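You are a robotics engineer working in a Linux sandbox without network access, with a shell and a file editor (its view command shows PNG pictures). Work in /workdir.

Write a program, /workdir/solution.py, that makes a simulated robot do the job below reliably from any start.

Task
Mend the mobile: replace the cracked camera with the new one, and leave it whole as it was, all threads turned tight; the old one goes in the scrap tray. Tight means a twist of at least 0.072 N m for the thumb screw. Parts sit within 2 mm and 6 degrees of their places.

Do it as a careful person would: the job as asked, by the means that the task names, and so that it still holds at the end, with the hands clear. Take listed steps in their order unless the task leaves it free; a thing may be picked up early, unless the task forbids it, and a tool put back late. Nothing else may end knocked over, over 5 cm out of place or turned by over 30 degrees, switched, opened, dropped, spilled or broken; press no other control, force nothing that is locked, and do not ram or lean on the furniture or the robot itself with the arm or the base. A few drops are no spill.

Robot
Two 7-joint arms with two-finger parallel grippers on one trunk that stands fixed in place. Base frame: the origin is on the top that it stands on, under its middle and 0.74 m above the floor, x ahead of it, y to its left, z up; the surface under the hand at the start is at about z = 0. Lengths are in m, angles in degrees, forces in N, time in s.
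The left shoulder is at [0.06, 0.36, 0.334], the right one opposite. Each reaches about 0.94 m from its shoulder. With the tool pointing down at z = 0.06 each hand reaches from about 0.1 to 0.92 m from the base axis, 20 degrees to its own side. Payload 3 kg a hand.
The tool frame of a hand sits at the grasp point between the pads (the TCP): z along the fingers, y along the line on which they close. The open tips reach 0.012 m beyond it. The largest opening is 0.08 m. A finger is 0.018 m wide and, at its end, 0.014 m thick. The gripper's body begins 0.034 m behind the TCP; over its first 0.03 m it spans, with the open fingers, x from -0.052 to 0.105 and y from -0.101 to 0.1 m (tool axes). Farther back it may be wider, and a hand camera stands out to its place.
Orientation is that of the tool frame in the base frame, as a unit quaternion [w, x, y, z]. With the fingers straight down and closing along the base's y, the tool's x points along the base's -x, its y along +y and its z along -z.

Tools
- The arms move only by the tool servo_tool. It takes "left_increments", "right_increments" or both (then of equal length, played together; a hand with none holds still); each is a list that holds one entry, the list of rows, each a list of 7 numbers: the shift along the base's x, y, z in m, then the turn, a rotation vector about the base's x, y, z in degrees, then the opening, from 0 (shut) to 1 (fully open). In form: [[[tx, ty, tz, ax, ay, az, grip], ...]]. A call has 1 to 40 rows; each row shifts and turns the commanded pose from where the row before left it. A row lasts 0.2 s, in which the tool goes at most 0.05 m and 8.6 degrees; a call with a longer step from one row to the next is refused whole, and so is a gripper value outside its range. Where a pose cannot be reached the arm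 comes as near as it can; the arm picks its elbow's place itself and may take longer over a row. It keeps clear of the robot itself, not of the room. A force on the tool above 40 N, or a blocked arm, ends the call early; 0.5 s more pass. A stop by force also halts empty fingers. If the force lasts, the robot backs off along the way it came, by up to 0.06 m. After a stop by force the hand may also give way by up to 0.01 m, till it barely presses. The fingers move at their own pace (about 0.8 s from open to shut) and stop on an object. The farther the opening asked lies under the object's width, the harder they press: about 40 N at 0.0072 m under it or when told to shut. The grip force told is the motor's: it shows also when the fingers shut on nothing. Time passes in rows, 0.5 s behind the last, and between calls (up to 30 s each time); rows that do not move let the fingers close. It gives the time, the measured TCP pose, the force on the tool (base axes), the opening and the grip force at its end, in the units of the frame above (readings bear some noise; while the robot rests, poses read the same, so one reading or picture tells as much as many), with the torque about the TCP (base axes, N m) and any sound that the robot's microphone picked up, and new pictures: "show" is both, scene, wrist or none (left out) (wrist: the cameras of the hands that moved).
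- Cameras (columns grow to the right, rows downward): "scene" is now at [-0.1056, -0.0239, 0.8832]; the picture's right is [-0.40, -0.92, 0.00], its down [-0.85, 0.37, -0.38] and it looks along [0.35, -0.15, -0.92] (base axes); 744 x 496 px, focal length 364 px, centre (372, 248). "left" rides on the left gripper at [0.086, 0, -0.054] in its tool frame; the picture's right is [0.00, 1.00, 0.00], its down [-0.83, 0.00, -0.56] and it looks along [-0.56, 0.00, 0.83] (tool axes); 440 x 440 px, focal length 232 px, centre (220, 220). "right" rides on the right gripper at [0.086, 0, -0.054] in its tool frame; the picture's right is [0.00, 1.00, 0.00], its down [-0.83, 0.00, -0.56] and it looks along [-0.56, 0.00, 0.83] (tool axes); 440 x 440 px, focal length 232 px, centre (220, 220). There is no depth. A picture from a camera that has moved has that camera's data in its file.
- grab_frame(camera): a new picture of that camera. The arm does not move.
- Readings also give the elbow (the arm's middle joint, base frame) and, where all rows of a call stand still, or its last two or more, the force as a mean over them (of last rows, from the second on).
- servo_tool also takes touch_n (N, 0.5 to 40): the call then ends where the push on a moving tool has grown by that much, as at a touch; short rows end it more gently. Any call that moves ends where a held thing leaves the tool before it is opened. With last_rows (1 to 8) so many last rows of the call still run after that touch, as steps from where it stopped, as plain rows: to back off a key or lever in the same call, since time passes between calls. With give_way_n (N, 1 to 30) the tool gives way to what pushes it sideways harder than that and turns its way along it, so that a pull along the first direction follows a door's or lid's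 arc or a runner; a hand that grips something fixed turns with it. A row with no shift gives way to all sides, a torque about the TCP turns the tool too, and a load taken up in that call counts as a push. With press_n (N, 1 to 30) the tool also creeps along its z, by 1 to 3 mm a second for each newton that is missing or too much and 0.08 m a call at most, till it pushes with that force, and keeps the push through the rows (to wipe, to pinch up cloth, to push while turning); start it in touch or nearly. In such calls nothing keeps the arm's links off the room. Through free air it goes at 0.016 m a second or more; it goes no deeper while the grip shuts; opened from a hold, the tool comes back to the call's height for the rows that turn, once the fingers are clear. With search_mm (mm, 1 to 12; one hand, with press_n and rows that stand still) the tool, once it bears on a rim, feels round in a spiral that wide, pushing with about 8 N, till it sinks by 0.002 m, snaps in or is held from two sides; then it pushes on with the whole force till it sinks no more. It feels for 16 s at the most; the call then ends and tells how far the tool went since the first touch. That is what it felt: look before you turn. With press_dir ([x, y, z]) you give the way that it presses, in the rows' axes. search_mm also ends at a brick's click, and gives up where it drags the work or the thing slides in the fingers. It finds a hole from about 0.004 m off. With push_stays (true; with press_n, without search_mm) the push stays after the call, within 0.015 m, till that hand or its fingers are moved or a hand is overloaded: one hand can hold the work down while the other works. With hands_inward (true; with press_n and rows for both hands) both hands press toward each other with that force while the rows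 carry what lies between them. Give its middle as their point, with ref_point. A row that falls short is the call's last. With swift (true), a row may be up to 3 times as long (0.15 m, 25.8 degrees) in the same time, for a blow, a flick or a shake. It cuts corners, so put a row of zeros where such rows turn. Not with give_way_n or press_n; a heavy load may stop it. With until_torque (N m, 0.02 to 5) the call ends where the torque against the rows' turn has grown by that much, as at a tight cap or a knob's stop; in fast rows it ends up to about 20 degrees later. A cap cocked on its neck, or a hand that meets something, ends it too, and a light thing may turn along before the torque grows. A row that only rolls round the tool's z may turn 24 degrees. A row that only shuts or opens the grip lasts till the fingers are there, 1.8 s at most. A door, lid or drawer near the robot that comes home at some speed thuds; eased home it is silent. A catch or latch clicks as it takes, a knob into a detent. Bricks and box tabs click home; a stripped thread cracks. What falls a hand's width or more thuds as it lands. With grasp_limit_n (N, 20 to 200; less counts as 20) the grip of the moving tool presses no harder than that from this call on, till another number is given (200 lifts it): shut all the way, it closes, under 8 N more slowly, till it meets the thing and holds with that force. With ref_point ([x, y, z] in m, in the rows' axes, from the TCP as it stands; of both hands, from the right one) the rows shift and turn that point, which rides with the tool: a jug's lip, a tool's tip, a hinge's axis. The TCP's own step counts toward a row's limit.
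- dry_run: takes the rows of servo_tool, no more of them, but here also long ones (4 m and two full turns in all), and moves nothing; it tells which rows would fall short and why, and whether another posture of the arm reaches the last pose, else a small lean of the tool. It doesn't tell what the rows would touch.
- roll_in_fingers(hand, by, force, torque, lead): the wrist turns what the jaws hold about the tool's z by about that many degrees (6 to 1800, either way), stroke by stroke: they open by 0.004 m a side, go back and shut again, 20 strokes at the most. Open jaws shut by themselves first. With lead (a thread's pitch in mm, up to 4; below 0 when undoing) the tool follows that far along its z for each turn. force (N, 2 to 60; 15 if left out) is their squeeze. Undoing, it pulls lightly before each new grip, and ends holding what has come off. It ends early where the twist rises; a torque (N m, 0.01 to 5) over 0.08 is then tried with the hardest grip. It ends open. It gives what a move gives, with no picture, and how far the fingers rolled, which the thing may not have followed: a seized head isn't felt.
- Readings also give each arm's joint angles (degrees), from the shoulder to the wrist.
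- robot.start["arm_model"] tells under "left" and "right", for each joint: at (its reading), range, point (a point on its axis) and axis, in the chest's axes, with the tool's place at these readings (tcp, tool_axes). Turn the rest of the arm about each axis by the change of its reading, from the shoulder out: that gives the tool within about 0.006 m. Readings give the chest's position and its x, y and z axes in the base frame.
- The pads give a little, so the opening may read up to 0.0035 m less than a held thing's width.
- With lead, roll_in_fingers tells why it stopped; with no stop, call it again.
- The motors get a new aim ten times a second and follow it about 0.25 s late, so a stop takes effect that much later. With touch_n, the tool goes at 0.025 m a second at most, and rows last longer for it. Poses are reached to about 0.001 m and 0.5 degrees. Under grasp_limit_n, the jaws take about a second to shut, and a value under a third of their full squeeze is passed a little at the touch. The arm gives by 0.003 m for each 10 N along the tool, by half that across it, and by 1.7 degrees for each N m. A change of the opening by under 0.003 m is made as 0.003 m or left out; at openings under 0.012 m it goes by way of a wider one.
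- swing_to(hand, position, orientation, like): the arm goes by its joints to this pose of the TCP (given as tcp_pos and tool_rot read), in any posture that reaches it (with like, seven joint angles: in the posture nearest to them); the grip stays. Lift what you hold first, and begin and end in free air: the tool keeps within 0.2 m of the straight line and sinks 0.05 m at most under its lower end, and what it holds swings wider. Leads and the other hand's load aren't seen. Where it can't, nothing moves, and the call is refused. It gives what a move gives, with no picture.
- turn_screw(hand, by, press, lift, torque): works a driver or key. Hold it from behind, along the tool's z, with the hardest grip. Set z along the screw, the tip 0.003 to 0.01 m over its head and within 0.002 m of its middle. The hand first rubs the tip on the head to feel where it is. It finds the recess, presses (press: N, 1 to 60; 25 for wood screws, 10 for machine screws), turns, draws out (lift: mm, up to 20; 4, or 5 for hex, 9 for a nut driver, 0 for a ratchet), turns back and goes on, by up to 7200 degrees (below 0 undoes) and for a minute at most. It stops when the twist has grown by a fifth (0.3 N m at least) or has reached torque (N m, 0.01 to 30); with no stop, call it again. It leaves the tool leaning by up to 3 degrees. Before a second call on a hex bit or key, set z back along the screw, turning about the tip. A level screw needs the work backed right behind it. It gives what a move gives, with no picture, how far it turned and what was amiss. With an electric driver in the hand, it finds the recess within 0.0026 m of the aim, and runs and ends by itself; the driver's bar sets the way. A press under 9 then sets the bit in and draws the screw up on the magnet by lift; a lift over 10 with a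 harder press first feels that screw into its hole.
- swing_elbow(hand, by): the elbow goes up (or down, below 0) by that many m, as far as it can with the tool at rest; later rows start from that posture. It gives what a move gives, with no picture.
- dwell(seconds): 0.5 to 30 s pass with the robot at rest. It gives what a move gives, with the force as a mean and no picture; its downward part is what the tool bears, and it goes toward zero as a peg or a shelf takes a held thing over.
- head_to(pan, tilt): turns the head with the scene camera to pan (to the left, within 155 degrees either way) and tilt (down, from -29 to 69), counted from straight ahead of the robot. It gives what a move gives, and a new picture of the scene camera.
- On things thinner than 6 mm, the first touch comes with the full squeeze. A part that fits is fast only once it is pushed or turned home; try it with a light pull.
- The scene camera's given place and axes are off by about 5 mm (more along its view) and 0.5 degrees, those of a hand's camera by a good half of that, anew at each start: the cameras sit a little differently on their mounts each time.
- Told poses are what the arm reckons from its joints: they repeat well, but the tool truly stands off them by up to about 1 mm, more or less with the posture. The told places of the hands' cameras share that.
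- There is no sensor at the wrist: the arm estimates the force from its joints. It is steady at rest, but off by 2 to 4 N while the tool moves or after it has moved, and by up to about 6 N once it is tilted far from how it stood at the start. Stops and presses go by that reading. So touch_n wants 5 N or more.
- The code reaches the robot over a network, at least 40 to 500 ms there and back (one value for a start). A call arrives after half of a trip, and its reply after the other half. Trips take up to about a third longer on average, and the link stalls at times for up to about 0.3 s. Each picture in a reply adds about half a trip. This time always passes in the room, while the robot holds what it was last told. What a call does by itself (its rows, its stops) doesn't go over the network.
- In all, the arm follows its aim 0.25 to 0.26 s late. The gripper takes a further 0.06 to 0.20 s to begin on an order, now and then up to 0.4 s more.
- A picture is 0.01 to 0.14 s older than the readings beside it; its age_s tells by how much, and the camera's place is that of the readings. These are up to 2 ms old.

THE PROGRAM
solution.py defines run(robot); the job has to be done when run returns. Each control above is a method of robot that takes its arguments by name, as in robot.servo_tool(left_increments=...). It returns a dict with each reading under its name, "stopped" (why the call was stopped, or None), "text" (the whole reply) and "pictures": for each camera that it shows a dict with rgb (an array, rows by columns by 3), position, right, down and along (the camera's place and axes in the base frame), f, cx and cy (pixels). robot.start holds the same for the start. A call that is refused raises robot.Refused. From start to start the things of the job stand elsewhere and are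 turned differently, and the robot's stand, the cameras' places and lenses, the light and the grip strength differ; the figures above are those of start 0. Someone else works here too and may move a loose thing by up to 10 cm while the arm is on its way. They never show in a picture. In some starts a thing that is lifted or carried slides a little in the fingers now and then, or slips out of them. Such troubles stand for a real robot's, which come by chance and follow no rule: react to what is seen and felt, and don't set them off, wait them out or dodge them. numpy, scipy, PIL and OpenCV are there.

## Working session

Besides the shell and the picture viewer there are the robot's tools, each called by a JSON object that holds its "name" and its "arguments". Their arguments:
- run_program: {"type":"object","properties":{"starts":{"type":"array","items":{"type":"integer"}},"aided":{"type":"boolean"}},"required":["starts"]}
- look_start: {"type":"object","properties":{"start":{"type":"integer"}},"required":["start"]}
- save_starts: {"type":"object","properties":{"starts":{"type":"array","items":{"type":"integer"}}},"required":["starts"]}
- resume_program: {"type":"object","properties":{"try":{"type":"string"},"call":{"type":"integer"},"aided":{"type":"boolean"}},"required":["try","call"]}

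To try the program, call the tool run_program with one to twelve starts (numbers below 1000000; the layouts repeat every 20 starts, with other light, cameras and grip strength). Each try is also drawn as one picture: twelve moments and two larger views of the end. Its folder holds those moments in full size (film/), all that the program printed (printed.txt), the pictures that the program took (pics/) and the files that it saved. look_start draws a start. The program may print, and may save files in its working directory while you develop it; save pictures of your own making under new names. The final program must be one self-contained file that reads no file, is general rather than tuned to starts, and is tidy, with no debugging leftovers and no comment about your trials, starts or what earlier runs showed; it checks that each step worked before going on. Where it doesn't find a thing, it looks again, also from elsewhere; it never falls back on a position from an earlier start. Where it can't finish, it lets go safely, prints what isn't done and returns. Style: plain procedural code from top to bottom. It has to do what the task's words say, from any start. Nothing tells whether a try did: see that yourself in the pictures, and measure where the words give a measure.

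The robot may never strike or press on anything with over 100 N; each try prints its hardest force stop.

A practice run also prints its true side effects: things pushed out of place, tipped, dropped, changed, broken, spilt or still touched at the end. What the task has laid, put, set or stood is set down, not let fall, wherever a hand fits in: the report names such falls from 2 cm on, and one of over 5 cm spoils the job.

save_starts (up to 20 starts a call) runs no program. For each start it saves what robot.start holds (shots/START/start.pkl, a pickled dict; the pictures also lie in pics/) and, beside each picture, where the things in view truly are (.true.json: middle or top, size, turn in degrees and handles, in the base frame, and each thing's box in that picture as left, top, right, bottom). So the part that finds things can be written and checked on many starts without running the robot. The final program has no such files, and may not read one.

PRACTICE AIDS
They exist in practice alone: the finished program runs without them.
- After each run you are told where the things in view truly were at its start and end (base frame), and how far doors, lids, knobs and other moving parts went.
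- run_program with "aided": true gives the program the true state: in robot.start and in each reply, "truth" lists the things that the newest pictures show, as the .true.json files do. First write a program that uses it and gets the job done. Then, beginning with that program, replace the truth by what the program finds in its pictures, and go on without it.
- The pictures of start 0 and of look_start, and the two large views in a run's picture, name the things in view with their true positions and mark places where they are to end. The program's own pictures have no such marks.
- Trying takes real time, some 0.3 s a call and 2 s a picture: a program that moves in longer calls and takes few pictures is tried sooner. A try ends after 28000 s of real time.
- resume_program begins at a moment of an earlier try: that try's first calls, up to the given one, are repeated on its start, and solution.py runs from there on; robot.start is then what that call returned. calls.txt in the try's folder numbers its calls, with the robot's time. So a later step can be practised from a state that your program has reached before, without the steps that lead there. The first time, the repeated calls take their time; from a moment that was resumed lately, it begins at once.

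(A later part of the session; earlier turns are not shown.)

```bash
cd /workdir && cat src/b_move.py
```

```text
# ---------------------------------------------------------------- moving

def make_arm(robot, side):
    sign = 1 if side == 'right' else -1
    arm = dict(robot=robot, side=side, sign=sign, shoulder=frame(0.06, -0.36 * sign),
               home=frame(0.45, -0.36, 0.45) if side == 'right' else frame(0.42, 0.48, 0.45),
               parked=False, grip=1.0, mount=np.zeros(6), load=None, in_hand=None)
    read(arm, robot.start)
    return arm


def read(arm, reply):
    """Takes over a reply's readings, and returns why the call was stopped."""
    w, x, y, z = reply[arm['side'] + '_tool_rot']
    arm['pose'] = frame(*reply[arm['side'] + '_tcp_pos'])
    arm['pose'][:3, :3] = Rotation.from_quat([x, y, z, w]).as_matrix() @ TOOL_TO_HAND
    arm['width'] = reply[arm['side'] + '_gripper_width']
    return reply.get('stopped')


def look(arm):
    read(arm, arm['robot'].dwell(seconds=0.5))
    picture = arm['robot'].grab_frame(camera=arm['side'])['pictures'][arm['side']]
    return make_view(picture, arm['pose'][:3, 3], arm['mount'])


def servo(arm, rows, **options):
    """Plays rows. True if nothing stopped them."""
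    rows = [[float(value) for value in row] for row in rows]
    for first in range(0, len(rows), 40):
        increments = {arm['side'] + '_increments': [rows[first:first + 40]]}
        arm['grip'] = rows[first:first + 40][-1][6]
        if read(arm, arm['robot'].servo_tool(**increments, **options)):
            return False
    return True


def set_grip(arm, grip, **options):
    servo(arm, [[0, 0, 0, 0, 0, 0, grip]], **options)


def grips(arm, thing):
    return -0.003 < arm['width'] - thing['width'] < 0.002


def bearing(arm, hand):
    x, y = hand[:2, 3] - arm['shoulder'][:2, 3]
    return np.degrees(np.arctan2(y, x))


def easy_yaw(arm, hand):
    """The heading of a hand at this place with its wrist in the middle of its range."""
    return bearing(arm, hand) + 45 * arm['sign']


def wrist_yaw(arm, hand):
    """A hand's heading, counted the way round that the wrist can turn."""
    return easy_yaw(arm, hand) + wrapped(yaw_of(hand) - easy_yaw(arm, hand))


def move(arm, goal, grip=None, pace=0.04, **options):
    """Moves the hand straight to a pose, at most pace m a row. True if it got there."""
    start, grip = arm['pose'], arm['grip'] if grip is None else grip
    yaws = np.array([wrist_yaw(arm, start), wrist_yaw(arm, goal)])
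    leans = np.array([Rotation.from_matrix((frame(yaw=-yaw_of(pose)) @ pose)[:3, :3]).as_rotvec(degrees=True)
                      for pose in (start, goal)])
    way = goal[:3, 3] - start[:3, 3]
    turn = abs(yaws[1] - yaws[0]) + np.linalg.norm(leans[1] - leans[0])
    count = int(max(np.linalg.norm(way) / pace, turn / 8)) + 1
    rows, gone, heading = [], np.zeros(3), Rotation.from_matrix(start[:3, :3])
    for part in np.arange(1, count + 1) / count:
        wanted = (Rotation.from_euler('z', yaws @ [1 - part, part], degrees=True)
                  * Rotation.from_rotvec([1 - part, part] @ leans, degrees=True))
        shift = np.round(part * way - gone, 4)
        spin = np.round((wanted * heading.inv()).as_rotvec(degrees=True), 1)
        gone, heading = gone + shift, Rotation.from_rotvec(spin, degrees=True) * heading
        rows.append([*shift, *spin, grip])
    return servo(arm, rows, **options) and close_to(arm['pose'], goal, 0.005, 3)


def reach(arm, goal, grip=None):
    """A move through free air, which has to succeed."""
    if not (move(arm, goal, grip) or move(arm, goal, grip, pace=0.02)):
        raise Unfinished(f"the {arm['side']} hand does not get to {np.round(goal[:3, 3], 3)}")


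def rise_to(arm, z):
    if arm['pose'][2, 3] < z - 0.003:
        reach(arm, raised(arm['pose'], z - arm['pose'][2, 3]))


def swing(arm, goal):
    """Swings the arm to a pose in free air, in a posture with its elbow up."""
    rise_to(arm, SWING_Z - 0.05)
    x, y, z, w = Rotation.from_matrix(goal[:3, :3] @ TOOL_TO_HAND).as_quat().tolist()
    shoulder = float(arm['sign'] * bearing(arm, goal))
    posture = [shoulder, -10, 0, 145, 0, 45, float(shoulder - arm['sign'] * wrist_yaw(arm, goal))]
    read(arm, arm['robot'].swing_to(hand=arm['side'], position=goal[:3, 3].tolist(), orientation=[w, x, y, z],
                                    like=posture))
    arm['parked'] = False
    if not close_to(arm['pose'], goal, 0.005, 3):
        reach(arm, goal)


def park(arm):
    if not arm['parked']:
        swing(arm, arm['home'])
        arm['parked'] = True


def travel(job, arm, goal, grip=None):
    """Takes a hand over all that lies on the mat to a pose; the other arm makes room first."""
    park(job['left'] if arm is job['right'] else job['right'])
    if arm['parked'] or goal[2, 3] >= SWING_Z:
        swing(arm, level(goal, SWING_Z))
    if apart(arm['pose'], goal) > 0.01 or abs(wrapped(yaw_of(goal) - yaw_of(arm['pose']))) > 15:
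        rise_to(arm, TRAVEL_Z)
        if goal[2, 3] < TRAVEL_Z:
            reach(arm, raised(goal, TRAVEL_Z - goal[2, 3]), grip)
    reach(arm, goal, grip)


def arm_for(job, place):
    """The arm to use at a place: the one that is out, if the place is neither too near nor too far for it."""
    def awkwardness(arm):
        distance = apart(arm['shoulder'], place)
        return arm['load'] is None, max(0.31 - distance, distance - 0.78, 0), arm['parked']
    return min(job['left'], job['right'], key=awkwardness)


def handiness(job, arm, hand):
    """Higher for a pose with room round the hand and little twist in the wrist."""
    outline = placed(hand, HAND_OUTLINE)[:, :2]
    room = min([np.linalg.norm(outline - centre, axis=1).min() - radius for centre, radius in ROBOT_COLUMNS]
               + [job['back'] - outline[:, 0].max(), 0.04])
    twist = abs(wrist_yaw(arm, hand) - easy_yaw(arm, hand))
    return room - 0.0001 * twist - (twist > 145)


def finger_room(job, hand, opening):
    """How far the open fingers of a hand stay from what is known to lie about."""
    corners = [(x, side * (0.04 * opening + y), -FINGER_TIP)
               for x in (-0.009, 0, 0.009) for y in (0, 0.007, 0.014) for side in (-1, 1)]
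    corners = placed(hand, corners)
    mobile = job['mobile']
    boxes = [(mobile @ frame(z=-0.013), 0.073, 0.036), (mobile @ frame(BATTERY_X, 0, BATTERY_Z), 0.027, 0.019),
             (mobile @ frame(SCREW_X), 0.0052, 0.0052), (mobile @ frame(-SCREW_X), 0.0052, 0.0052),
             (job['cover'], 0.066, 0.029), (level(job['scrap tray'], TRAY_RIM_Z), 0.05, 0.037)]
    room = 1.0
    for top, half_x, half_y in boxes:
        x, y, z = placed(np.linalg.inv(top), corners).T
        room = min(room, np.max([abs(x) - half_x, abs(y) - half_y, z], axis=0).min())
    return room


# ---------------------------------------------------------------- finding and handling things

def look_over(job, place, turn=0):
    """A view of a place from above, or None if the hand does not get there."""
    arm = arm_for(job, place)
    hands = [frame(*place[:2, 3], SEARCH_Z, yaw) for yaw in range(0, 360, 15)]
    try:
        travel(job, arm, max(hands, key=lambda hand: handiness(job, arm, hand)) @ frame(yaw=turn),
               None if arm['load'] else 1.0)
    except (Unfinished, job['robot'].Refused):
        return None
    return look(arm)


def search_grid(job, last):
    """Places all over the mat, the nearest to where a thing was seen last first."""
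    grid = [frame(job['mobile'][0, 3] + x, job['mobile'][1, 3] + y)
            for x in (-0.08, 0.08) for y in (-0.28, -0.14, 0, 0.14, 0.28)]
    return sorted(grid, key=lambda place: apart(place, last))


def seek(job, thing):
    """Finds a thing: first where it was seen last, then from all over the mat. Returns it as it lies."""
    last = job[thing['name']]
    tumbled = [dict(thing, **way) for way in (ON_ITS_SIDE, UPSIDE_DOWN) if 'face' in thing]
    views = []
    for place, turn in [(last, 0), (last, 80)] + [(place, 0) for place in search_grid(job, last)]:
        view = look_over(job, place, turn)
        pose = view and spot(view, thing, place)
        if pose is not None:
            job[thing['name']] = pose
            return thing
        views += [(view, place)] if view else []
    for view, place in views:
        for shape in tumbled:
            pose = spot(view, shape, place)
            if pose is not None and not (thing is NEW_CAMERA and apart(pose, job['cracked camera']) < 0.015):
                job[thing['name']] = pose
                return shape
    raise Unfinished(f"the {thing['name']} is nowhere to be seen")


def find_near(view, thing, pose, share=None):
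    """The pose of a thing that should be about there, or None."""
    found = match(view, thing, round_about(pose), share)
    return None if found is None else turned_like(found, pose, thing['period'])


def resting(view, thing, pose):
    """A measured pose made exact, where it is that of a camera that lies flat on a known surface."""
    tops = np.array([0, MAT_Z, COVER_Z + POCKET_Z - NEW_CAMERA['height']]) + thing['height']
    top = tops[abs(tops - pose[2, 3]).argmin()]
    if thing is COVER or tilt_of(pose) > 8 or abs(top - pose[2, 3]) > 0.003:
        return pose
    return fit(view, thing, level(pose, top), FLAT)[0]


def hand_poses(job, thing):
    """The poses in which a hand can take a thing. A small one is taken from straight above, however it leans."""
    pose = job[thing['name']]
    if thing is not COVER:
        pose = level(pose @ frame(z=-thing['height'] / 2), pose[2, 3])
    return [pose @ frame(z=thing['grip_z'], yaw=yaw) for yaw in range(0, 360, min(thing['period'], 180))]


def hover(job, arm, thing):
    """Takes the open hand just over a thing, turned so that it has the most room to take it."""
    def merit(hand):
        room = 0 if thing is COVER else min(finger_room(job, hand, thing['opening']), 0.004)
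        return handiness(job, arm, hand) + 10 * room

    travel(job, arm, max(hand_poses(job, thing), key=merit) @ frame(z=thing['hover']), thing['opening'])


def inspect(job, arm, thing):
    """Lines the open hand up just over a thing and measures its pose from there. False if it is gone."""
    for _ in range(3):
        aim = job[thing['name']]
        hover(job, arm, thing)
        view = look(arm)
        pose = find_near(view, thing, aim)
        if pose is None:
            return False
        job[thing['name']] = resting(view, thing, pose)
        if close_to(job[thing['name']], aim, 0.004, 8):
            break
    return True


def take(job, arm, thing):
    """Takes the thing under the hand and lifts it clear. True if it is in the hand."""
    hand = min(hand_poses(job, thing), key=lambda hand: abs(wrapped(yaw_of(hand) - yaw_of(arm['pose']))))
    reach(arm, hand @ frame(z=0.02))
    if move(arm, hand, pace=0.004, touch_n=9):
        set_grip(arm, 0, grasp_limit_n=30)
    if arm['grip'] > 0 or not grips(arm, thing):
        release(arm, thing)
        return False
    pose = job[thing['name']] if thing['period'] == 360 else hand @ frame(z=-thing['grip_z'])
    x, _, z = (np.linalg.inv(arm['pose']) @ pose)[:3, 3]
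    arm['load'], arm['in_hand'] = thing, frame(x, 0, z, 180 * round((yaw_of(pose) - yaw_of(hand)) / 180))
    lowest = placed(pose, thing['edges'][:, :3])[:, 2].min() - thing['height']
    move(arm, raised(arm['pose'], max(CARRY_Z - lowest, 0.008)), pace=0.005)
    return check_load(job, arm)


def check_load(job, arm):
    """False if the held thing has left the fingers. The cover can swivel in them, so its seat is measured anew."""
    thing = arm['load']
    read(arm, arm['robot'].dwell(seconds=0.5))
    expected = job[thing['name']] = arm['pose'] @ arm['in_hand']
    if not grips(arm, thing):
        arm['load'] = None
        return False
    pose = find_near(look(arm), thing, expected, share=0.55) if thing is COVER else None
    if pose is not None:
        arm['in_hand'] = np.linalg.inv(arm['pose']) @ pose
    return True


def carry(job, arm, goal):
    """Carries the held thing, upright and low, till it hangs over a goal. False if it was lost."""
    over = level(goal, max(CARRY_Z + arm['load']['height'], goal[2, 3] + 0.017))
    for _ in range(4):
        move(arm, over @ np.linalg.inv(arm['in_hand']), pace=0.02)
        if not check_load(job, arm):
            return False
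        if close_to(arm['pose'] @ arm['in_hand'], over, 0.002, 2):
            return True
    raise Unfinished(f"the {arm['load']['name']} cannot be brought to its place")


def set_down(job, arm, goal):
    """Carries the held thing to a goal, lowers it till it touches and lets go. False if it was lost on the way."""
    thing = arm['load']
    if not carry(job, arm, goal):
        return False
    hand = goal @ np.linalg.inv(arm['in_hand'])
    move(arm, raised(hand, arm['pose'][2, 3] - hand[2, 3] - 0.002))
    move(arm, raised(hand, -0.008), pace=0.0015, touch_n=7)
    job[thing['name']], held = arm['pose'] @ arm['in_hand'], grips(arm, thing)
    release(arm, thing)
    return held


def release(arm, thing):
    set_grip(arm, thing['opening'])
    arm['load'] = None
    move(arm, arm['pose'] @ frame(z=thing['hover']), pace=0.015)


def line_up(arm, goal, marks):
    """Brings these marks of the held thing right over their places at a goal.

    The arm's joints stick and jump, so it is nudged by half of what is amiss till it stands right.
    """
    for tolerance in np.linspace(0.00025, 0.0007, 60):
        off = placed(arm['pose'] @ arm['in_hand'], marks) - placed(goal, marks)
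        lined_up = np.linalg.norm(off[:, :2], axis=1).max() < tolerance and abs(off[:, 2]).max() < 0.001
        if lined_up or not grips(arm, arm['load']):
            return
        move(arm, halfway(arm['pose'], goal @ np.linalg.inv(arm['in_hand'])))


def fingertips_on(spot, lean):
    """The pose of a hand that leans toward a spot's x by this angle and just touches the ground there."""
    return spot @ frame(z=FINGER_WIDTH / 2 * abs(np.sin(np.radians(lean))), pitch=lean) @ frame(z=FINGER_TIP)


def take_leaning(job, arm, thing, spot, lean):
    """Grips the small thing that rests on a spot with the fingertips of a leaning hand."""
    hand = fingertips_on(spot @ frame(0.002), lean)
    travel(job, arm, level(spot, TRAVEL_Z), thing['opening'])
    reach(arm, raised(hand, 0.025))
    move(arm, hand, pace=0.003, touch_n=7)
    set_grip(arm, 0, grasp_limit_n=30)
    arm['load'] = thing


def let_go_leaning(arm, hand):
    """Lowers a leaning hand to a pose or till it touches, opens it and sets it upright again."""
    move(arm, hand, pace=0.0015, touch_n=7)
    release(arm, arm['load'])
    reach(arm, level(arm['pose'], TRAVEL_Z + 0.02))


def roll_over(job, arm, thing, spot, back):
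    """Rolls a small thing over its edge toward a spot's x, taking it with the hand leaning so far back."""
    take_leaning(job, arm, thing, spot, -back)
    hand = fingertips_on(spot, 44)
    reach(arm, raised(arm['pose'], 0.012))
    reach(arm, raised(hand, 0.012))
    let_go_leaning(arm, hand)
```

```bash
cd /workdir && cat src/c_job.py; cat src/hook.py; cat build.sh
```

```text
# ---------------------------------------------------------------- the screws

def look_at_screw(job, side, yaw):
    """Looks from over a screw's hole. Updates the mobile's pose; returns the head's height over the cover, or None."""
    arm, closed = job['right'], False
    for z, turn in ((TRAVEL_Z, 0), (TRAVEL_Z + 0.015, 90)):
        hole = job['mobile'] @ frame(side * SCREW_X)
        travel(job, arm, frame(*hole[:2, 3], z, yaw + turn), SCREW['opening'])
        view = look(arm)
        cover = find_near(view, COVER, job['mobile'], share=0.5)
        if cover is None or not is_closed(cover):
            continue
        job['mobile'] = job['cover'] = level(cover, COVER_Z)
        closed = True
        heads = [fit(view, SCREW, cover @ frame(side * SCREW_X, 0, height, yaw + turn - yaw_of(cover)), SCREW['free'])
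                 for height in np.arange(0.008, 0.018, 0.0015)]
        head, seen = max(heads, key=lambda result: result[1])
        if seen >= 0.55:
            return head[2, 3] - cover[2, 3]
    if not closed:
        raise Unfinished('the cover is not seen closed on the mobile')
    return None


def is_closed(cover):
    return abs(cover[2, 3] - COVER_Z) < 0.001 and tilt_of(cover) < 1.2


def hole_offsets(cover, model):
    """How far the two screw holes of the cover lie from where another pose of it has them."""
    return placed(cover, HOLES) - placed(model, HOLES)


def screw_yaw(job):
    """The heading, across the mobile, from which a screw is looked at."""
    return yaw_of(turned_like(job['mobile'] @ frame(yaw=90), frame(), 180))


def straddle_screw(job, side, height, way):
    """Puts the open fingers round a head of this height, with the wrist wound up for strokes that way."""
    if height is None:
        raise Unfinished('a thumb screw is not seen in its hole')
    arm, hole = job['right'], job['mobile'] @ frame(side * SCREW_X)
    hand = frame(*hole[:2, 3], COVER_Z + max(height + 0.0045, 0.013), easy_yaw(arm, hole) - 132 * way)
    travel(job, arm, level(hand, TRAVEL_Z), SCREW['opening'])
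    reach(arm, raised(hand, 0.014))
    if not move(arm, hand, pace=0.004, touch_n=9):
        raise Unfinished('the fingers do not get round a thumb screw')


def strokes(arm, count, way, squeeze):
    """Turns a screw by strokes of 264 degrees, out (1) or in (-1), with the hand following its pitch."""
    for _ in range(count):
        follows = arm['pose'][2, 3] > COVER_Z + 0.0135 if way < 0 else arm['pose'][2, 3] < COVER_Z + 0.0175
        climbs = np.diff(np.round(follows * way * PITCH / 15 * np.arange(12), 4))
        rows = ([[0, 0, 0, 0, 0, 0, 0]] + [[0, 0, climb, 0, 0, 24 * way, 0] for climb in climbs]
                + [[0, 0, 0, 0, 0, 0, SCREW['opening']]] + [[0, 0, 0, 0, 0, -24 * way, SCREW['opening']]] * 11)
        if not servo(arm, rows, grasp_limit_n=squeeze):
            set_grip(arm, SCREW['opening'])
            return


def comes_free(job):
    """Lifts the screw between the fingers a little, and sees whether the mobile stays behind."""
    arm = job['right']
    set_grip(arm, 0, grasp_limit_n=20)
    down, held = arm['pose'], grips(arm, SCREW)
    move(arm, raised(down, 0.0025), pace=0.001)
    cover = find_near(look(arm), COVER, job['cover'], share=0.45)
    move(arm, down, pace=0.001)
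    set_grip(arm, SCREW['opening'])
    return held and cover is not None and hole_offsets(cover, job['cover'])[:, 2].max() < 0.001


def undo_screws(job):
    """Turns both screws out of their threads. They stay in the cover's holes, where they cannot get lost."""
    arm = job['right']
    for side in (-1, 1):
        for count in (9, 3, 3, 6):
            height = look_at_screw(job, side, screw_yaw(job))
            straddle_screw(job, side, height, 1)
            strokes(arm, count, 1, 200)
            if comes_free(job):
                break
        else:
            raise Unfinished('a thumb screw does not come out of its thread')


def free_caught_screws(job):
    """Frees the screws of a cover that has dropped onto the mobile.

    A screw that its thread has only just caught has to go in a little before it comes out.
    """
    arm = job['right']
    for side, off in zip((-1, 1), hole_offsets(turned_like(job['cover'], job['mobile'], 180), job['mobile'])):
        if np.linalg.norm(off[:2]) > 0.0025 or off[2] > 0.007:
            continue
        for _ in range(TRIES):
            straddle_screw(job, side, HEAD_HEIGHT + THREAD_LENGTH, 0)
            servo(arm, [[0, 0, 0, 0, 0, 0, 0]] + [[0, 0, 0, 0, 0, turn, 0] for turn in [-24] * 4 + [0] + [24] * 8],
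                  grasp_limit_n=20)
            if comes_free(job):
                break
        else:
            raise Unfinished('a thumb screw does not come out of its thread')


def seek_screw(job, side):
    """Finds the screw that is missing from a hole, from two sides and at last from right above. Returns it as it lies."""
    other, last = job['mobile'] @ frame(-side * SCREW_X), job['thumb screw']
    for place in [last] + search_grid(job, last):
        for _ in range(2):
            views = [look_over(job, place, turn) for turn in (0, 80)]
            found = all(views) and spot_screw(views, place, other)
            if not found:
                break
            screw, job['thumb screw'] = found
            if apart(job['thumb screw'], place) < 0.025:
                return screw
            place = job['thumb screw']
    raise Unfinished('a thumb screw has left its hole and is not seen on the cover or on the mat')


def lay_out_screw(job, screw, stage):
    """Carries a loose screw to the stage, and heads it as nearly that way as the wrist allows."""
    arm = arm_for(job, job['thumb screw'])
    hover(job, arm, screw)
    if take(job, arm, screw):
        rise_to(arm, TRAVEL_Z - 0.01)
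        goal = raised(stage, screw['height'])
        yaw = max(range(-180, 180, 15), key=lambda yaw: -0.001 * abs(yaw)
                  + handiness(job, arm, goal @ frame(yaw=yaw) @ np.linalg.inv(arm['in_hand'])))
        set_down(job, arm, goal @ frame(yaw=yaw))


def stand_in_hole(job, arm, screw, spot):
    """Takes a screw whose tip points at its hole, turns it upright with the hand and puts it in."""
    take_leaning(job, arm, screw, spot, -32)
    x, _, z = (np.linalg.inv(arm['pose']) @ raised(spot, screw['height'] / 2))[:3, 3]
    lean = Rotation.from_matrix(arm['pose'][:3, :3]).as_euler('ZYX', degrees=True)[1]
    arm['in_hand'] = frame(x, 0, z, pitch=screw['pitch'] - lean) @ frame(z=HEAD_HEIGHT / 2)
    heading = turned_like(job['mobile'], spot, 180)
    reach(arm, raised(arm['pose'], 0.015))
    reach(arm, heading @ frame(SCREW_X, 0, SCREW_LENGTH + 0.006) @ np.linalg.inv(arm['in_hand']))
    view = look(arm)
    cover = find_near(view, COVER, job['mobile'], share=0.5)
    head = match(view, dict(SCREW, free=('x', 'y')), [arm['pose'] @ arm['in_hand']], share=0.5)
    if cover is not None and head is not None:
        heading, arm['in_hand'] = turned_like(cover, spot, 180), np.linalg.inv(arm['pose']) @ head
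    line_up(arm, level(heading @ frame(SCREW_X), COVER_Z + SCREW_LENGTH + 0.003), [[0, 0, -SCREW_LENGTH]])
    let_go_leaning(arm, raised(arm['pose'], -0.0065))


def put_back_screws(job):
    """Puts a screw that has jumped out back in its hole. It is turned upright on the cover, by the farther arm."""
    for side in (-1, 1):
        job['thumb screw'] = job['mobile'] @ frame(side * SCREW_X)
        arm = job['right' if job['thumb screw'][1, 3] > job['mobile'][1, 3] else 'left']
        for _ in range(2 * TRIES):
            if look_at_screw(job, side, screw_yaw(job)) is not None:
                break
            screw = seek_screw(job, side)
            stage = job['mobile'] @ frame(yaw=90 - 90 * side)
            spot = turned_like(raised(job['thumb screw'], -screw['height']), stage, screw['period'])
            if not close_to(spot, stage, 0.008, 20):
                lay_out_screw(job, screw, stage)
            elif screw['pitch'] == -180:
                roll_over(job, arm, screw, spot, 32)
            else:
                stand_in_hole(job, arm, screw, spot)
        else:
            raise Unfinished('a thumb screw does not get back into its hole')


def tighten(arm):
    """Turns the screw between the fingers till it takes the twist, then once more till the pads slip on it."""
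    reply = arm['robot'].roll_in_fingers(hand=arm['side'], by=720, force=20, torque=TWIST, lead=1000 * PITCH)
    arm['grip'] = SCREW['opening']
    if 'rose to the torque' not in (read(arm, reply) or ''):
        return False
    servo(arm, [[0, 0, 0, 0, 0, 0, 0]] + [[0, 0, 0, 0, 0, -8, 0]] * 4 + [[0, 0, 0, 0, 0, 0, SCREW['opening']]],
          grasp_limit_n=28)
    return True


def do_up_screws(job):
    arm = job['right']
    for side in (1, -1):
        height = look_at_screw(job, side, screw_yaw(job))
        for _ in range(TRIES):
            straddle_screw(job, side, height, -1)
            depth = np.clip(height - HEAD_HEIGHT + 0.001, 0, THREAD_LENGTH + 0.0002)
            strokes(arm, int(depth / PITCH * 360 / 264), -1, 20)
            tight = tighten(arm)
            height = look_at_screw(job, side, screw_yaw(job))
            if tight and height is not None and height < HEAD_HEIGHT + 0.001:
                break
        else:
            raise Unfinished('a thumb screw does not get tight')


# ---------------------------------------------------------------- the steps of the job

def survey(job):
    """Finds the mat and the mobile with the head, and gauges both hand cameras on the mobile's cover."""
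    for arm in (job['left'], job['right']):
        rise_to(arm, 0.36)
    for arm in (job['left'], job['right']):
        park(arm)
    for pan, tilt in ((0, 66), (-30, 62), (30, 62), (0, 50)):
        view = make_view(job['robot'].head_to(pan=pan, tilt=tilt)['pictures']['scene'])
        mats = patches(view, is_teal, frame(0.35, 0, MAT_Z), 0.06)
        covers = patches(view, is_yellow, level(mats[0][0], COVER_Z), 0.003) if mats else []
        if covers:
            break
    else:
        raise Unfinished('the mobile is not seen on a work mat')
    mat, length, width = mats[0]
    corners = placed(mat, [[x * length, y * width, 0] for x in (-0.5, 0.5) for y in (-0.5, 0.5)])
    job['back'] = corners[:, 0].max() + 0.04
    job['cover'] = covers[0][0]
    tray = spot(view, TRAY, mat)
    job['scrap tray'] = mat if tray is None else tray
    specks = [pose for pose, length, _ in patches(view, lambda rgb: ~is_teal(rgb), level(mat, 0.019), 0.00015)
              if length < 0.035]
    job['new camera'] = specks[0] if specks else mat
    for arm in (job['left'], job['right']):
        gauge_camera(job, arm)
    job['cracked camera'] = job['mobile'] @ frame(POCKET_X, 0, POCKET_Z)


def gauge_camera(job, arm):
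    """Looks at the cover from four sides to learn just how a hand's camera sits on its mount."""
    for z in (SEARCH_Z, SEARCH_Z + 0.04, SEARCH_Z + 0.08):
        travel(job, arm, frame(*job['cover'][:2, 3], z), 1.0)
        views = [look(arm)]
        cover = spot(views[0], COVER, job['cover'])
        if cover is None:
            continue
        for yaw, height, shift in ((80, 0.08, -0.015), (160, 0.07, 0.04), (230, 0.1, 0.02)):
            travel(job, arm, frame(*cover[:2, 3], height, yaw * arm['sign']) @ frame(shift))
            views.append(look(arm))
        result = calibrate(views, cover)
        if result is not None:
            arm['mount'], job['cover'] = result
            job['mobile'] = job['cover']
            return
    raise Unfinished(f"the {arm['side']} hand's camera does not see the mobile well")


def free_spot(job):
    """A bare place on the mat for the cover and the fingers round it, on the side away from the tray if there is one."""
    arm, mobile, size = job['right'], job['mobile'], 0.002
    away = 1 if job['scrap tray'][1, 3] <= mobile[1, 3] else -1
    for side, margin in ((away, 0.018), (away, 0.006), (-away, 0.006)):
        middle = frame(0, 0.17 * side) @ level(mobile, MAT_Z)
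        travel(job, arm, frame(middle[0, 3] + 0.03, middle[1, 3], SWING_Z), 1.0)
        view = look(arm)
        rgb, points, inside = from_above(view, view['rgb'], middle, 90, size)
        bare = cv2.medianBlur(np.uint8(inside & is_teal(rgb)), 3)
        footprint = np.ones((int((0.108 + 2 * margin) / size), int((0.132 + 2 * margin) / size)), np.uint8)
        spots = points[cv2.erode(bare, footprint, borderValue=0) > 0]
        spots = spots[(spots[:, 0] < job['back'] - 0.13) & (np.linalg.norm(spots - arm['shoulder'][:3, 3], axis=1) > 0.31)]
        if len(spots):
            x, y, _ = spots[np.linalg.norm(spots - middle[:3, 3], axis=1).argmin()]
            return frame(x, y, MAT_Z + COVER['height'], yaw_of(mobile))
    raise Unfinished('there is no room on the mat for the cover')


def locate_cover(job):
    """Finds the cover and leaves the right hand over it."""
    for _ in range(TRIES):
        seek(job, COVER)
        if inspect(job, job['right'], COVER):
            return
    raise Unfinished('the cover does not stay in sight')


def lies_on_mat(cover):
    return abs(cover[2, 3] - MAT_Z - COVER['height']) < 0.002 and tilt_of(cover) < 2


def take_off_cover(job):
    arm = job['right']
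    for _ in range(TRIES):
        goal = free_spot(job)
        locate_cover(job)
        if take(job, arm, COVER):
            set_down(job, arm, goal)
        locate_cover(job)
        if lies_on_mat(job['cover']):
            return
        free_caught_screws(job)
    raise Unfinished('the cover does not get onto the mat')


def look_inside(job, arm, first=(0.09, 0.03)):
    """Looks into the open mobile, first with the hand at this height and shift, and updates its pose."""
    for z, shift in (first, (0.11, 0.02), (0.11, 0.05)):
        hands = [level(job['mobile'] @ frame(yaw=yaw) @ frame(shift), z) for yaw in (0, 180)]
        travel(job, arm, max(hands, key=lambda hand: handiness(job, arm, hand)), 1.0)
        view = look(arm)
        mobile = match(view, OPEN_MOBILE, [job['mobile']])
        if mobile is not None:
            exact, seen = fit(view, POSTS, mobile, FLAT)
            job['mobile'] = exact if seen > 0.8 else mobile
            return
    raise Unfinished('the open mobile does not look as it should')


def put_in_tray(job, arm):
    """Sets the held camera down in the middle of the tray, once the tray is seen to be still there."""
    for _ in range(TRIES):
        middle = raised(job['scrap tray'], arm['load']['height'])
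        yaw = max(range(0, 360, 15),
                  key=lambda yaw: handiness(job, arm, middle @ frame(yaw=yaw)) + 0.015 * abs(np.sin(np.radians(yaw))))
        if not carry(job, arm, middle @ frame(yaw=yaw)):
            return
        if shows_tray(look(arm), job['scrap tray'], arm['pose']):
            set_down(job, arm, middle @ frame(yaw=yaw))
            return
        seek(job, TRAY)
    raise Unfinished('the scrap tray does not stay in sight')


def scrap_old_camera(job):
    park(job['right'])
    for _ in range(TRIES + 1):
        camera = seek(job, OLD_CAMERA)
        seek(job, TRAY)
        x, y, _ = placed(np.linalg.inv(job['scrap tray']), job['cracked camera'][:3, 3])
        if abs(x) < 0.042 and abs(y) < 0.03:
            return
        arm = arm_for(job, job['cracked camera'])
        if inspect(job, arm, camera) and take(job, arm, camera):
            put_in_tray(job, arm)
    raise Unfinished('the cracked camera does not get into the tray')


def roll_camera(job, arm):
    """Rolls the tumbled camera in the hand over one edge: on the battery, where a leaning hand is above all else."""
    camera = arm['load']
    stage = turned_like(job['mobile'] @ frame(BATTERY_X, 0, BATTERY_Z), frame(yaw=90 * arm['sign']), 180)
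    if set_down(job, arm, raised(stage, camera['height'])):
        roll_over(job, arm, camera, stage, 24)


def spot_beside(job, arm):
    """A bare place on the mat beside the mobile, for the held camera."""
    goals = [level(job['mobile'] @ frame(x, y, 0, yaw), MAT_Z + NEW_CAMERA['height'])
             for y in (-0.075, 0.075) for x in (0, 0.03) for yaw in (0, 180)]
    return max(goals, key=lambda goal: min(finger_room(job, goal, NEW_CAMERA['opening']), 0.01)
               + 0.1 * handiness(job, arm, goal))


def seat_new_camera(job):
    """Puts the new camera in its pocket. One that is not flat on the mat is first set down there."""
    for _ in range(2 * TRIES):
        camera = seek(job, NEW_CAMERA)
        arm = arm_for(job, job['new camera'])
        look_inside(job, arm)
        if not inspect(job, arm, camera):
            continue
        pose, pocket = job['new camera'], job['mobile'] @ frame(POCKET_X, 0, POCKET_Z)
        if camera is NEW_CAMERA and close_to(turned_like(pose, pocket, 90), pocket, 0.0015, 5):
            return
        if not take(job, arm, camera):
            continue
        if camera is not NEW_CAMERA:
            roll_camera(job, arm)
        elif tilt_of(pose) < 0.1 and pose[2, 3] < 0.02:
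            set_down(job, arm, max(pocket, pocket @ frame(yaw=180), key=lambda goal: handiness(job, arm, goal)))
        else:
            set_down(job, arm, spot_beside(job, arm))
    raise Unfinished('the new camera does not go into its pocket')


def lower_cover(job, arm):
    """Lines the held cover's screws up just over their threads, and lets it settle on the mobile from there.

    A thread pulls a screw into line as it catches it, and flings it out if the cover cannot follow.
    The screws have play in their holes, so what is lined up lies halfway between screws and holes.
    """
    goal = raised(job['mobile'], HANGING_Z)
    if not carry(job, arm, goal):
        return
    move(arm, raised(goal, 0.004) @ np.linalg.inv(arm['in_hand']), pace=0.005)
    if not check_load(job, arm):
        return
    view, cover = look(arm), arm['pose'] @ arm['in_hand']
    heads = [fit(view, SCREW, cover @ frame(x, 0, HEAD_HEIGHT), ('x', 'y')) for x, _, _ in HOLES]
    a, b = [(seen > 0.4) * np.clip((np.linalg.inv(cover) @ head)[1, 3], -0.001, 0.001) / 2 for head, seen in heads]
    arm['in_hand'] = arm['in_hand'] @ frame(y=(a + b) / 2, yaw=np.degrees((b - a) / (2 * SCREW_X)))
    line_up(arm, goal, HOLES)
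    job['cover'] = job['mobile']
    release(arm, COVER)


def put_on_cover(job):
    arm = job['right']
    for _ in range(TRIES):
        look_inside(job, arm, (COVER_Z + HANGING_Z + 0.005, 0))
        locate_cover(job)
        if take(job, arm, COVER):
            lower_cover(job, arm)
        locate_cover(job)
        if is_closed(job['cover']) and close_to(job['cover'], job['mobile'], 0.003, 3):
            job['mobile'] = job['cover'] = level(job['cover'], COVER_Z)
            return
        if not lies_on_mat(job['cover']):
            free_caught_screws(job)
            take_off_cover(job)
        seat_new_camera(job)
    raise Unfinished('the cover does not sit down on the mobile')


def withdraw(arm):
    """Sets down what a hand still holds, and takes the hand out of the way."""
    if arm['load'] is not None:
        move(arm, raised(arm['pose'], 0.015 - arm['pose'][2, 3]), pace=0.002, touch_n=7)
        release(arm, arm['load'])
    elif arm['grip'] == 0:
        set_grip(arm, SCREW['opening'])
    park(arm)


def run(robot):
    job = dict(robot=robot, left=make_arm(robot, 'left'), right=make_arm(robot, 'right'))
    steps = [('find the mobile', survey),
             ('undo the screws', undo_screws),
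             ('take off the cover', take_off_cover),
             ('put the cracked camera in the scrap tray', scrap_old_camera),
             ('seat the new camera', seat_new_camera),
             ('put on the cover', put_on_cover),
             ('have both screws in their holes', put_back_screws),
             ('tighten the screws', do_up_screws)]
    for done, (_, step) in enumerate(steps):
        try:
            step(job)
        except (Unfinished, robot.Refused) as reason:
            print(f"Stopped because {reason}. Not done: {', '.join(name for name, _ in steps[done:])}.")
            break
    else:
        print('The mobile is mended.')
    for arm in (job['left'], job['right']):
        try:
            withdraw(arm)
        except (Unfinished, robot.Refused) as reason:
            print(f"The {arm['side']} hand is not back in its place: {reason}.")


# ======== practice-only logging hook
import pickle as _pk, traceback as _tb, sys as _sys
_LOG, _S = [], dict(t=0, truth=None, out=open('trace.txt', 'w', buffering=1))
def _p(*a): print('%6.1f' % _S['t'], *a, file=_S['out'])
def _d(P):
    if P is None: return 'None'
    return '[%.1f %.1f %.1f | %.1f %.1f %.1f]' % (*(P[:3, 3] * 1000), *Rotation.from_matrix(P[:3, :3]).as_euler('ZYX', degrees=True))
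def _who(n=2):
    f = _sys._getframe(n); out = []
    while f is not None and len(out) < 3:
        if f.f_code.co_name in _MINE: out.append(f.f_code.co_name)
        f = f.f_back
    return '<'.join(out)
_MINE = {k for k, v in list(globals().items()) if callable(v) and not k.startswith('_')} - {'servo', 'run'}
class _Proxy:
    def __init__(s, r): s._r = r; s.start = r.start; s.Refused = r.Refused; s.n = 0
    def __getattr__(s, k):
        f = getattr(s._r, k)
        def g(**kw):
            r = f(**kw); s.n += 1
            _S['t'] = r.get('time_s', _S['t'])
            if r.get('pictures'): _S['truth'] = r.get('truth'); _S['pic'] = list(r['pictures'].values())[0]
            h = kw.get('hand') or ('left' if 'left_increments' in kw else 'right' if 'right_increments' in kw else None)
            if h:
                extra = [l for l in r['text'].split('\n') if not l.startswith(('left', 'right', 'time', 'chest', 'head', 'stopped', 'stops so'))]
                _p('  #%d' % s.n, _who(), h[0], r[h + '_tcp_pos'], 'w', r[h + '_gripper_width'], 'F', r[h + '_ft_force'], 'J', [round(j) for j in r[h + '_joint angles']], '!! ' + r['stopped'] if r['stopped'] else '', *(['>>'] + extra if extra else []))
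            return r
        return g
_NAMES = {'cover': 'yellow back cover', 'open mobile': 'rugged mobile'}
def _true(name):
    return [(t['centre'][:2], t['foot_top_z'][1], t['yaw'], t['tilt']) for t in _S['truth'] or [] if t['name'] == _NAMES.get(name, name)]
_mv = make_view
def make_view(picture, tcp=None, mount=np.zeros(6)):
    v = _mv(picture, tcp, mount); v['n'] = len(_LOG)
    _LOG.append(dict(tag=_who(), hand='-', pic=picture, pos=None if tcp is None else np.round(tcp, 4).tolist(), mount=mount, truth=_S['truth'], t=_S['t']))
    return v
_look = look
def look(arm):
    v = _look(arm); _LOG[-1].update(hand=arm['side'], H=arm['pose'], in_hand=arm['in_hand'], width=arm['width']); return v
_fit = fit
def fit(*a):
    r = _fit(*a); _S['share'] = max(_S.get('share', 0), r[1]); return r
def _wrap(name):
    f = globals()[name]
    def g(view, thing, *a, **k):
        _S['share'] = 0
        r = f(view, thing, *a, **k)
        if not (name == 'match' and _sys._getframe(1).f_code.co_name in ('find_near', 'spot', 'calibrate')):
            _p('v%d' % view['n'], name, _who(), thing['name'], _d(r), '%.2f' % _S['share'], 'true', _true(thing['name']))
        return r
    globals()[name] = g
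for _n in ('match', 'spot', 'find_near'): _wrap(_n)
def _wrap2(name, show):
    f = globals()[name]
    def g(*a, **k):
        r = f(*a, **k); _p('=', name, show(r, *a)); return r
    globals()[name] = g
_wrap2('calibrate', lambda r, *a: r and (np.round(r[0][:3] * 1000, 1), np.round(np.degrees(r[0][3:]), 2), _d(r[1])))
_wrap2('look_at_screw', lambda r, *a: (r and '%.1f' % (r * 1000), _true('thumb screw')))
_wrap2('shows_tray', lambda r, v, tray, hand: (r, _d(tray), _d(hand)))
_wrap2('comes_free', lambda r, *a: r)
_wrap2('check_load', lambda r, job, arm: (r, _d(arm['in_hand'])))
_wrap2('free_spot', lambda r, *a: _d(r))
_wrap2('inspect', lambda r, job, arm, thing: (r, thing.get('face'), thing['height'], _d(job[thing['name']])))
_wrap2('set_down', lambda r, job, arm, goal: (r, _d(goal)))
_release = release
def release(arm, thing):
    if thing is COVER and arm['load'] is not None: _p('= release cover at', _d(arm['pose'] @ arm['in_hand']))
    _release(arm, thing)
_wrap2('look_inside', lambda r, job, arm: _d(job['mobile']))
_wrap2('spot_screw', lambda r, views, *a: ([v['n'] for v in views], r and (r[0]['pitch'], _d(r[1])), _true('thumb screw')))
_wrap2('line_up', lambda r, arm, goal, marks: (_d(goal), _d(arm['pose'] @ arm['in_hand']), _d(arm['in_hand'])))
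_wrap2('take_leaning', lambda r, job, arm, thing, spot, lean: (_d(spot), _d(arm['pose']), arm['width']))
_run = run
def run(robot):
    try:
        _run(_Proxy(robot))
    except Exception:
        _tb.print_exc(file=_sys.stdout)
    finally:
        _pk.dump(_LOG, open('log.pkl', 'wb'))
#!/bin/sh
cd /workdir
cat src/a_see.py src/b_move.py src/c_job.py > src/final.py
if [ "$1" = final ]; then cp src/final.py solution.py; else cat src/final.py src/hook.py $2 > solution.py; fi
python3 -m py_compile solution.py && wc -l solution.py
```

```bash
cd /workdir && cat dev/state7.py; echo ----; cat dev/p.py; echo ----; cat dev/t22.py; echo ----; cat dev/u.py; echo ---; cat dev/ed.py; ls runs | tail -12; nproc
```

```text
MOBILE=np.array([[-0.02030087841401439, 0.9997939159324887, 0.0, 0.2939111425179812], [-0.9997939159324887, -0.020300878414014387, 0.0, -0.020612859987175533], [0.0, 0.0, 0.9999999999999999, 0.032], [0.0, 0.0, 0.0, 1.0]])
IN_HAND=np.array([[-0.999868973724889, -0.016186937360136797, 0.00013579851222044983, 0.0002193928834285791], [0.016187247288685484, -0.999865268308276, 0.0027236475603970274, 0.00013817924192116582], [9.169270340593092e-05, 0.0027254888951012217, 0.9999962816444523, -0.0036191514463028707], [0.0, 0.0, 0.0, 1.0]])
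MOUNT=np.array([0.0005057856893507069, -0.0021448024366950646, 0.00017161523457593543, 0.0018879236165787584, -0.012734887315144985, 0.012292239072592132])
MOUNT_L=np.array([0.0009392868201847077, -0.0025448554175651755, 0.0010742447195912846, -0.0003751074442590613, 0.002249453987202362, 0.009891770418938569])
----
CYCLES, HEIGHTS, OFF = 30, [0.015], 0.0011
----
exec(open('/workdir/dev/u.py').read())
def detail(views, around, n=12):
    size, cells, slack = 0.0005, 28, 20
    images = [np.sqrt(view['rgb'][..., WHITE]) for view in views]
    rows=[]
    for floor in (MAT_Z, COVER_Z):
        for k,(x, y, _) in enumerate(glints(views[0], level(around, floor + 0.011), n)):
            res=[]
            for screw in LOOSE_SCREWS:
                plane = frame(x, y, floor + screw['height'] / 2)
                flats = [from_above(view, image, plane, cells + slack, size)[0] for view, image in zip(views, images)]
                b=(-1,)
                for yaw in range(0, screw['period'], 10):
                    looks = [shine(view, plane @ frame(yaw=yaw, pitch=screw['pitch']), cells, size) for view in views]
                    scores = [cv2.matchTemplate(*pair, cv2.TM_CCOEFF_NORMED) for pair in zip(flats, looks)]
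                    _, score, _, at = cv2.minMaxLoc(np.mean(scores, axis=0))
                    if score>b[0]: b=(score,yaw,[round(float(s[at[1],at[0]]),2) for s in scores],np.round(1000*(np.array([x,y])+size*(np.array(at)-slack)),1))
                res.append(b)
            print(floor,k,'%.0f %.0f'%(x*1000,y*1000),' | '.join('%.2f %3d %s %s'%r for r in res))
if __name__=='__main__':
    Lg=L('037_start7')
    for pair in ((42,44),(46,47)):
        print(pair); detail([V(Lg[i]) for i in pair],frame(0.295,0.035))
    sheet([draw(V(Lg[i]),[],scale=1) for i in (42,44,46,47)],4)
----
import pickle,sys,glob
exec(open('/workdir/src/final.py').read())
from PIL import Image
np.set_printoptions(precision=2, suppress=True, linewidth=200)
_C={}
def L(run):
    if run not in _C: _C[run]=pickle.load(open(f'/workdir/runs/{run}/log.pkl','rb'))
    return _C[run]
def V(e): return make_view(e['pic'], None if e['pos'] is None else np.array(e['pos']), e['mount'])
def T(e,name):
    r=[t for t in (e['truth'] or []) if t['name']==name]
    return r[0] if r else None
def desc(P):
    return None if P is None else np.r_[P[:3, 3] * 1000, Rotation.from_matrix(P[:3, :3]).as_euler('ZYX', degrees=True)]
def draw(v, items, scale=2, crop=None, gain=1.2, dots=True, rad=14):
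    im = np.clip(v['rgb'][...,:3] ** (1 / 2.2) * 255 * gain, 0, 255).astype(np.uint8)
    im = cv2.resize(im, None, fx=scale, fy=scale, interpolation=cv2.INTER_CUBIC)
    for shape, pose in items:
        for u in project(v, placed(pose, shape['edges'][:, :3])):
            u = np.clip(u, -999, 999)
            if dots: cv2.circle(im, (int(((u[0] + 0.5) * scale - 0.5) * 16), int(((u[1] + 0.5) * scale - 0.5) * 16)), rad, (255, 0, 255), -1, cv2.LINE_AA, 4)
    if crop:
        cx,cy=(crop,crop) if np.isscalar(crop) else crop
        c = project(v, items[0][1][:3, 3]); c = np.clip(c, [cx,cy], [440-cx,440-cy]).astype(int)
        im = im[(c[1] - cy) * scale:(c[1] + cy) * scale, (c[0] - cx) * scale:(c[0] + cx) * scale]
    return np.ascontiguousarray(im)
def sheet(ims,cols,out='/workdir/dev/m.png',labels=None):
    h=max(i.shape[0] for i in ims); w=max(i.shape[1] for i in ims)
    M=np.zeros((h*((len(ims)+cols-1)//cols),w*cols,3),np.uint8)
    for k,i in enumerate(ims):
        i=i.copy()
        if labels: cv2.putText(i,labels[k],(3,14),cv2.FONT_HERSHEY_SIMPLEX,0.5,(255,255,0),1,cv2.LINE_AA)
        M[(k//cols)*h:(k//cols)*h+i.shape[0],(k%cols)*w:(k%cols)*w+i.shape[1]]=i
    Image.fromarray(M).save(out)
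---
def sub(s, old, new):
    assert s.count(old) == 1, (s.count(old), old)
    return s.replace(old, new)
def between(s, a, b, new):
    i = s.index(a); j = s.index(b, i + 1) if b else len(s)
    return s[:i] + new + s[j:]
030_start21
031_start21
032_start21
033_start21
034_start21
035_start21
036_start14
036_start25
036_start38
036_start7
037_start7
038_start7
2
```

```bash
cd /workdir && python3 dev/t22.py 2>&1 | cut -c1-220
```

```text
(42, 44)
0.006 0 293 51 0.45 110 [0.61, 0.29] [289.5  56. ] | 0.45  90 [0.84, 0.05] [292.   47.5] | 0.42   0 [0.71, 0.12] [291.5  53. ]
0.006 1 329 37 0.28 200 [0.45, 0.11] [331.  35.] | 0.39  50 [0.41, 0.36] [325.5  47. ] | 0.30   0 [0.48, 0.13] [333.5  35.5]
0.006 2 289 -67 0.45 160 [0.93, -0.02] [288.5 -69.5] | 0.40  70 [0.72, 0.07] [286.5 -71.5] | 0.39   0 [0.64, 0.14] [285.5 -68.5]
0.006 3 383 99 0.59   0 [0.51, 0.67] [384.   99.5] | 0.75  90 [0.67, 0.83] [384.   94.5] | 0.72   0 [0.63, 0.82] [385.5 102.5]
0.006 4 383 121 0.55  90 [0.55, 0.56] [386. 120.] | 0.52  10 [0.55, 0.49] [382. 119.] | 0.45   0 [0.33, 0.57] [385.5 111. ]
0.006 5 397 99 0.57   0 [0.48, 0.67] [387. 101.] | 0.70  80 [0.64, 0.76] [387.   94.5] | 0.71   0 [0.61, 0.81] [387. 102.]
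0.006 6 395 125 0.55  90 [0.56, 0.55] [386.  119.5] | 0.47 340 [0.47, 0.48] [385.  119.5] | 0.44   0 [0.39, 0.49] [386.5 123.5]
0.006 7 311 27 0.17 270 [0.17, 0.18] [309.5  26. ] | 0.13 340 [0.15, 0.12] [308.5  24. ] | 0.10   0 [0.15, 0.05] [312.5  25. ]
0.006 8 329 -75 0.55 290 [0.36, 0.74] [325.5 -75. ] | 0.52 280 [0.36, 0.68] [325.5 -74.5] | 0.43   0 [0.22, 0.63] [324.5 -75. ]
0.006 9 331 49 0.45 150 [0.18, 0.73] [326.5  55. ] | 0.46  60 [0.29, 0.63] [325.5  49. ] | 0.33   0 [-0.01, 0.68] [328.  59.]
0.006 10 279 21 0.19 100 [0.16, 0.22] [282.5  29. ] | 0.22 350 [0.19, 0.25] [281.5  24. ] | 0.16   0 [0.1, 0.22] [285.  25.]
0.032 0 293 -75 0.66 260 [0.84, 0.48] [294. -74.] | 0.66 340 [0.74, 0.58] [293. -74.] | 0.60   0 [0.87, 0.33] [294. -75.]
0.032 1 297 27 0.65 180 [0.64, 0.66] [297.5  27. ] | 0.85  90 [0.84, 0.87] [297.  23.] | 0.65   0 [0.62, 0.68] [298.   29.5]
0.032 2 327 19 0.37 320 [0.53, 0.22] [324.  18.] | 0.38  30 [0.65, 0.11] [325.5  17.5] | 0.31   0 [0.39, 0.22] [323.5  14.5]
0.032 3 389 109 0.56  90 [0.67, 0.46] [391. 116.] | 0.52 350 [0.55, 0.49] [388.5 113. ] | 0.42   0 [0.39, 0.44] [394. 119.]
0.032 4 393 121 0.58  90 [0.69, 0.48] [391. 116.] | 0.53 350 [0.56, 0.49] [388.5 113.5] | 0.46   0 [0.45, 0.48] [396. 128.]
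0.032 5 385 67 0.37 190 [0.45, 0.3] [386.5  75. ] | 0.51 200 [0.55, 0.47] [382.5  72. ] | 0.36   0 [0.28, 0.43] [391.   70.5]
0.032 6 373 69 0.35 130 [0.52, 0.18] [382.  74.] | 0.52 200 [0.55, 0.49] [383.  72.] | 0.28   0 [0.49, 0.07] [383.   70.5]
0.032 7 397 133 0.57  90 [0.67, 0.47] [392. 123.] | 0.44  10 [0.49, 0.4] [389. 123.] | 0.46   0 [0.45, 0.47] [395.5 126.5]
0.032 8 373 85 0.42 290 [0.53, 0.31] [382.5  87.5] | 0.48 200 [0.5, 0.46] [383.  75.] | 0.27   0 [0.33, 0.22] [382.5  90. ]
0.032 9 385 89 0.42 290 [0.52, 0.32] [382.5  87.5] | 0.44 190 [0.43, 0.45] [383.  86.] | 0.28   0 [0.33, 0.23] [382.5  90. ]
0.032 10 287 1 0.15 270 [0.15, 0.14] [290.    4.5] | 0.15 350 [0.14, 0.15] [284.  -4.] | 0.10   0 [0.1, 0.1] [288.   -2.5]
0.032 11 305 -31 0.22  90 [-0.0, 0.44] [315.  -39.5] | 0.31   0 [-0.03, 0.65] [315. -41.] | 0.16   0 [0.0, 0.31] [315. -40.]
(46, 47)
0.006 0 357 77 0.51 130 [0.66, 0.35] [364.   76.5] | 0.54  50 [0.69, 0.38] [360.5  75. ] | 0.42   0 [0.56, 0.28] [362.5  79. ]
0.006 1 321 51 0.33 150 [0.58, 0.08] [327.   49.5] | 0.33  60 [0.49, 0.18] [326.   47.5] | 0.26   0 [0.34, 0.19] [311.   46.5]
0.006 2 329 17 0.35 330 [0.7, -0.01] [328.5  16.5] | 0.36  80 [0.78, -0.05] [325.5  18.5] | 0.29   0 [0.6, -0.02] [327.  18.]
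0.006 3 353 -11 0.45 300 [0.67, 0.22] [363. -17.] | 0.53  10 [0.74, 0.32] [347.  -11.5] | 0.36   0 [0.53, 0.18] [363.  -15.5]
0.006 4 257 -75 0.29 210 [0.5, 0.07] [253.5 -79. ] | 0.39 190 [0.56, 0.21] [257.5 -77.5] | 0.23   0 [0.34, 0.12] [254. -76.]
0.006 5 387 85 0.24 310 [0.37, 0.11] [397.   81.5] | 0.43  70 [0.17, 0.7] [383.  95.] | 0.12   0 [0.38, -0.13] [377.   80.5]
0.006 6 365 -15 0.49 300 [0.67, 0.32] [366.5 -18.5] | 0.51  20 [0.62, 0.4] [364.5 -18.5] | 0.41   0 [0.48, 0.34] [367. -17.]
0.006 7 371 81 0.52 130 [0.7, 0.33] [364.   76.5] | 0.55  50 [0.69, 0.41] [361.   74.5] | 0.43   0 [0.59, 0.27] [362.5  79. ]
0.006 8 377 -19 0.56 340 [0.74, 0.37] [381. -21.] | 0.53  70 [0.56, 0.5] [382.5 -22.5] | 0.42   0 [0.49, 0.36] [367.  -16.5]
0.006 9 393 -25 0.56 340 [0.75, 0.37] [383. -22.] | 0.52  70 [0.56, 0.47] [383.  -22.5] | 0.41   0 [0.45, 0.37] [383.5 -21.5]
0.006 10 259 39 0.44 260 [0.34, 0.54] [260.5  48. ] | 0.42  70 [0.3, 0.53] [256.5  36.5] | 0.32   0 [0.21, 0.43] [257.5  47.5]
0.006 11 379 109 0.49  90 [0.48, 0.51] [384.5 119. ] | 0.62  20 [0.48, 0.76] [378.5 101. ] | 0.61   0 [0.56, 0.66] [384.5 102.5]
0.032 0 289 -75 0.54 260 [0.71, 0.36] [290.5 -77. ] | 0.54 260 [0.71, 0.38] [292.5 -71. ] | 0.59   0 [0.79, 0.38] [292.5 -75. ]
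0.032 1 297 23 0.66 350 [0.63, 0.7] [300.  24.] | 0.89  90 [0.87, 0.92] [300.   22.5] | 0.64   0 [0.53, 0.75] [300.5  26.5]
0.032 2 355 -11 0.52 310 [0.57, 0.47] [362.5 -19. ] | 0.50  30 [0.63, 0.37] [349.5 -14. ] | 0.41   0 [0.51, 0.31] [355. -12.]
0.032 3 323 -1 0.37 100 [0.7, 0.04] [325.5  -4.5] | 0.43  20 [0.75, 0.11] [322.   -4.5] | 0.28   0 [0.52, 0.05] [324.5  -4.5]
0.032 4 385 15 0.36 140 [0.23, 0.5] [385.   24.5] | 0.43  50 [0.43, 0.43] [384.   23.5] | 0.38   0 [0.49, 0.27] [391.  25.]
0.032 5 325 69 0.45 140 [0.63, 0.27] [335.  69.] | 0.46  70 [0.6, 0.32] [335.  69.] | 0.31   0 [0.26, 0.35] [329.5  65. ]
0.032 6 295 47 0.44  40 [0.52, 0.36] [295.  53.] | 0.46  80 [0.68, 0.24] [293.5  48. ] | 0.38   0 [0.54, 0.21] [295.5  51. ]
0.032 7 335 -5 0.38 100 [0.72, 0.05] [326.  -5.] | 0.43  20 [0.72, 0.14] [325.   -5.5] | 0.30   0 [0.52, 0.08] [325.   -4.5]
0.032 8 351 75 0.49  70 [0.47, 0.5] [341.   77.5] | 0.53 100 [0.55, 0.5] [341.  73.] | 0.32   0 [0.24, 0.39] [343.   79.5]
0.032 9 349 125 0.52 100 [0.45, 0.59] [348. 121.] | 0.47  10 [0.35, 0.59] [346. 115.] | 0.40   0 [0.37, 0.43] [349. 115.]
0.032 10 385 43 0.32  50 [0.34, 0.3] [384.   51.5] | 0.43  10 [0.54, 0.32] [382.  46.] | 0.42   0 [0.49, 0.35] [390.   49.5]
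0.032 11 343 99 0.56  80 [0.45, 0.67] [344.  93.] | 0.55 340 [0.45, 0.65] [342.5  91.5] | 0.46   0 [0.5, 0.41] [344.5  91. ]
```

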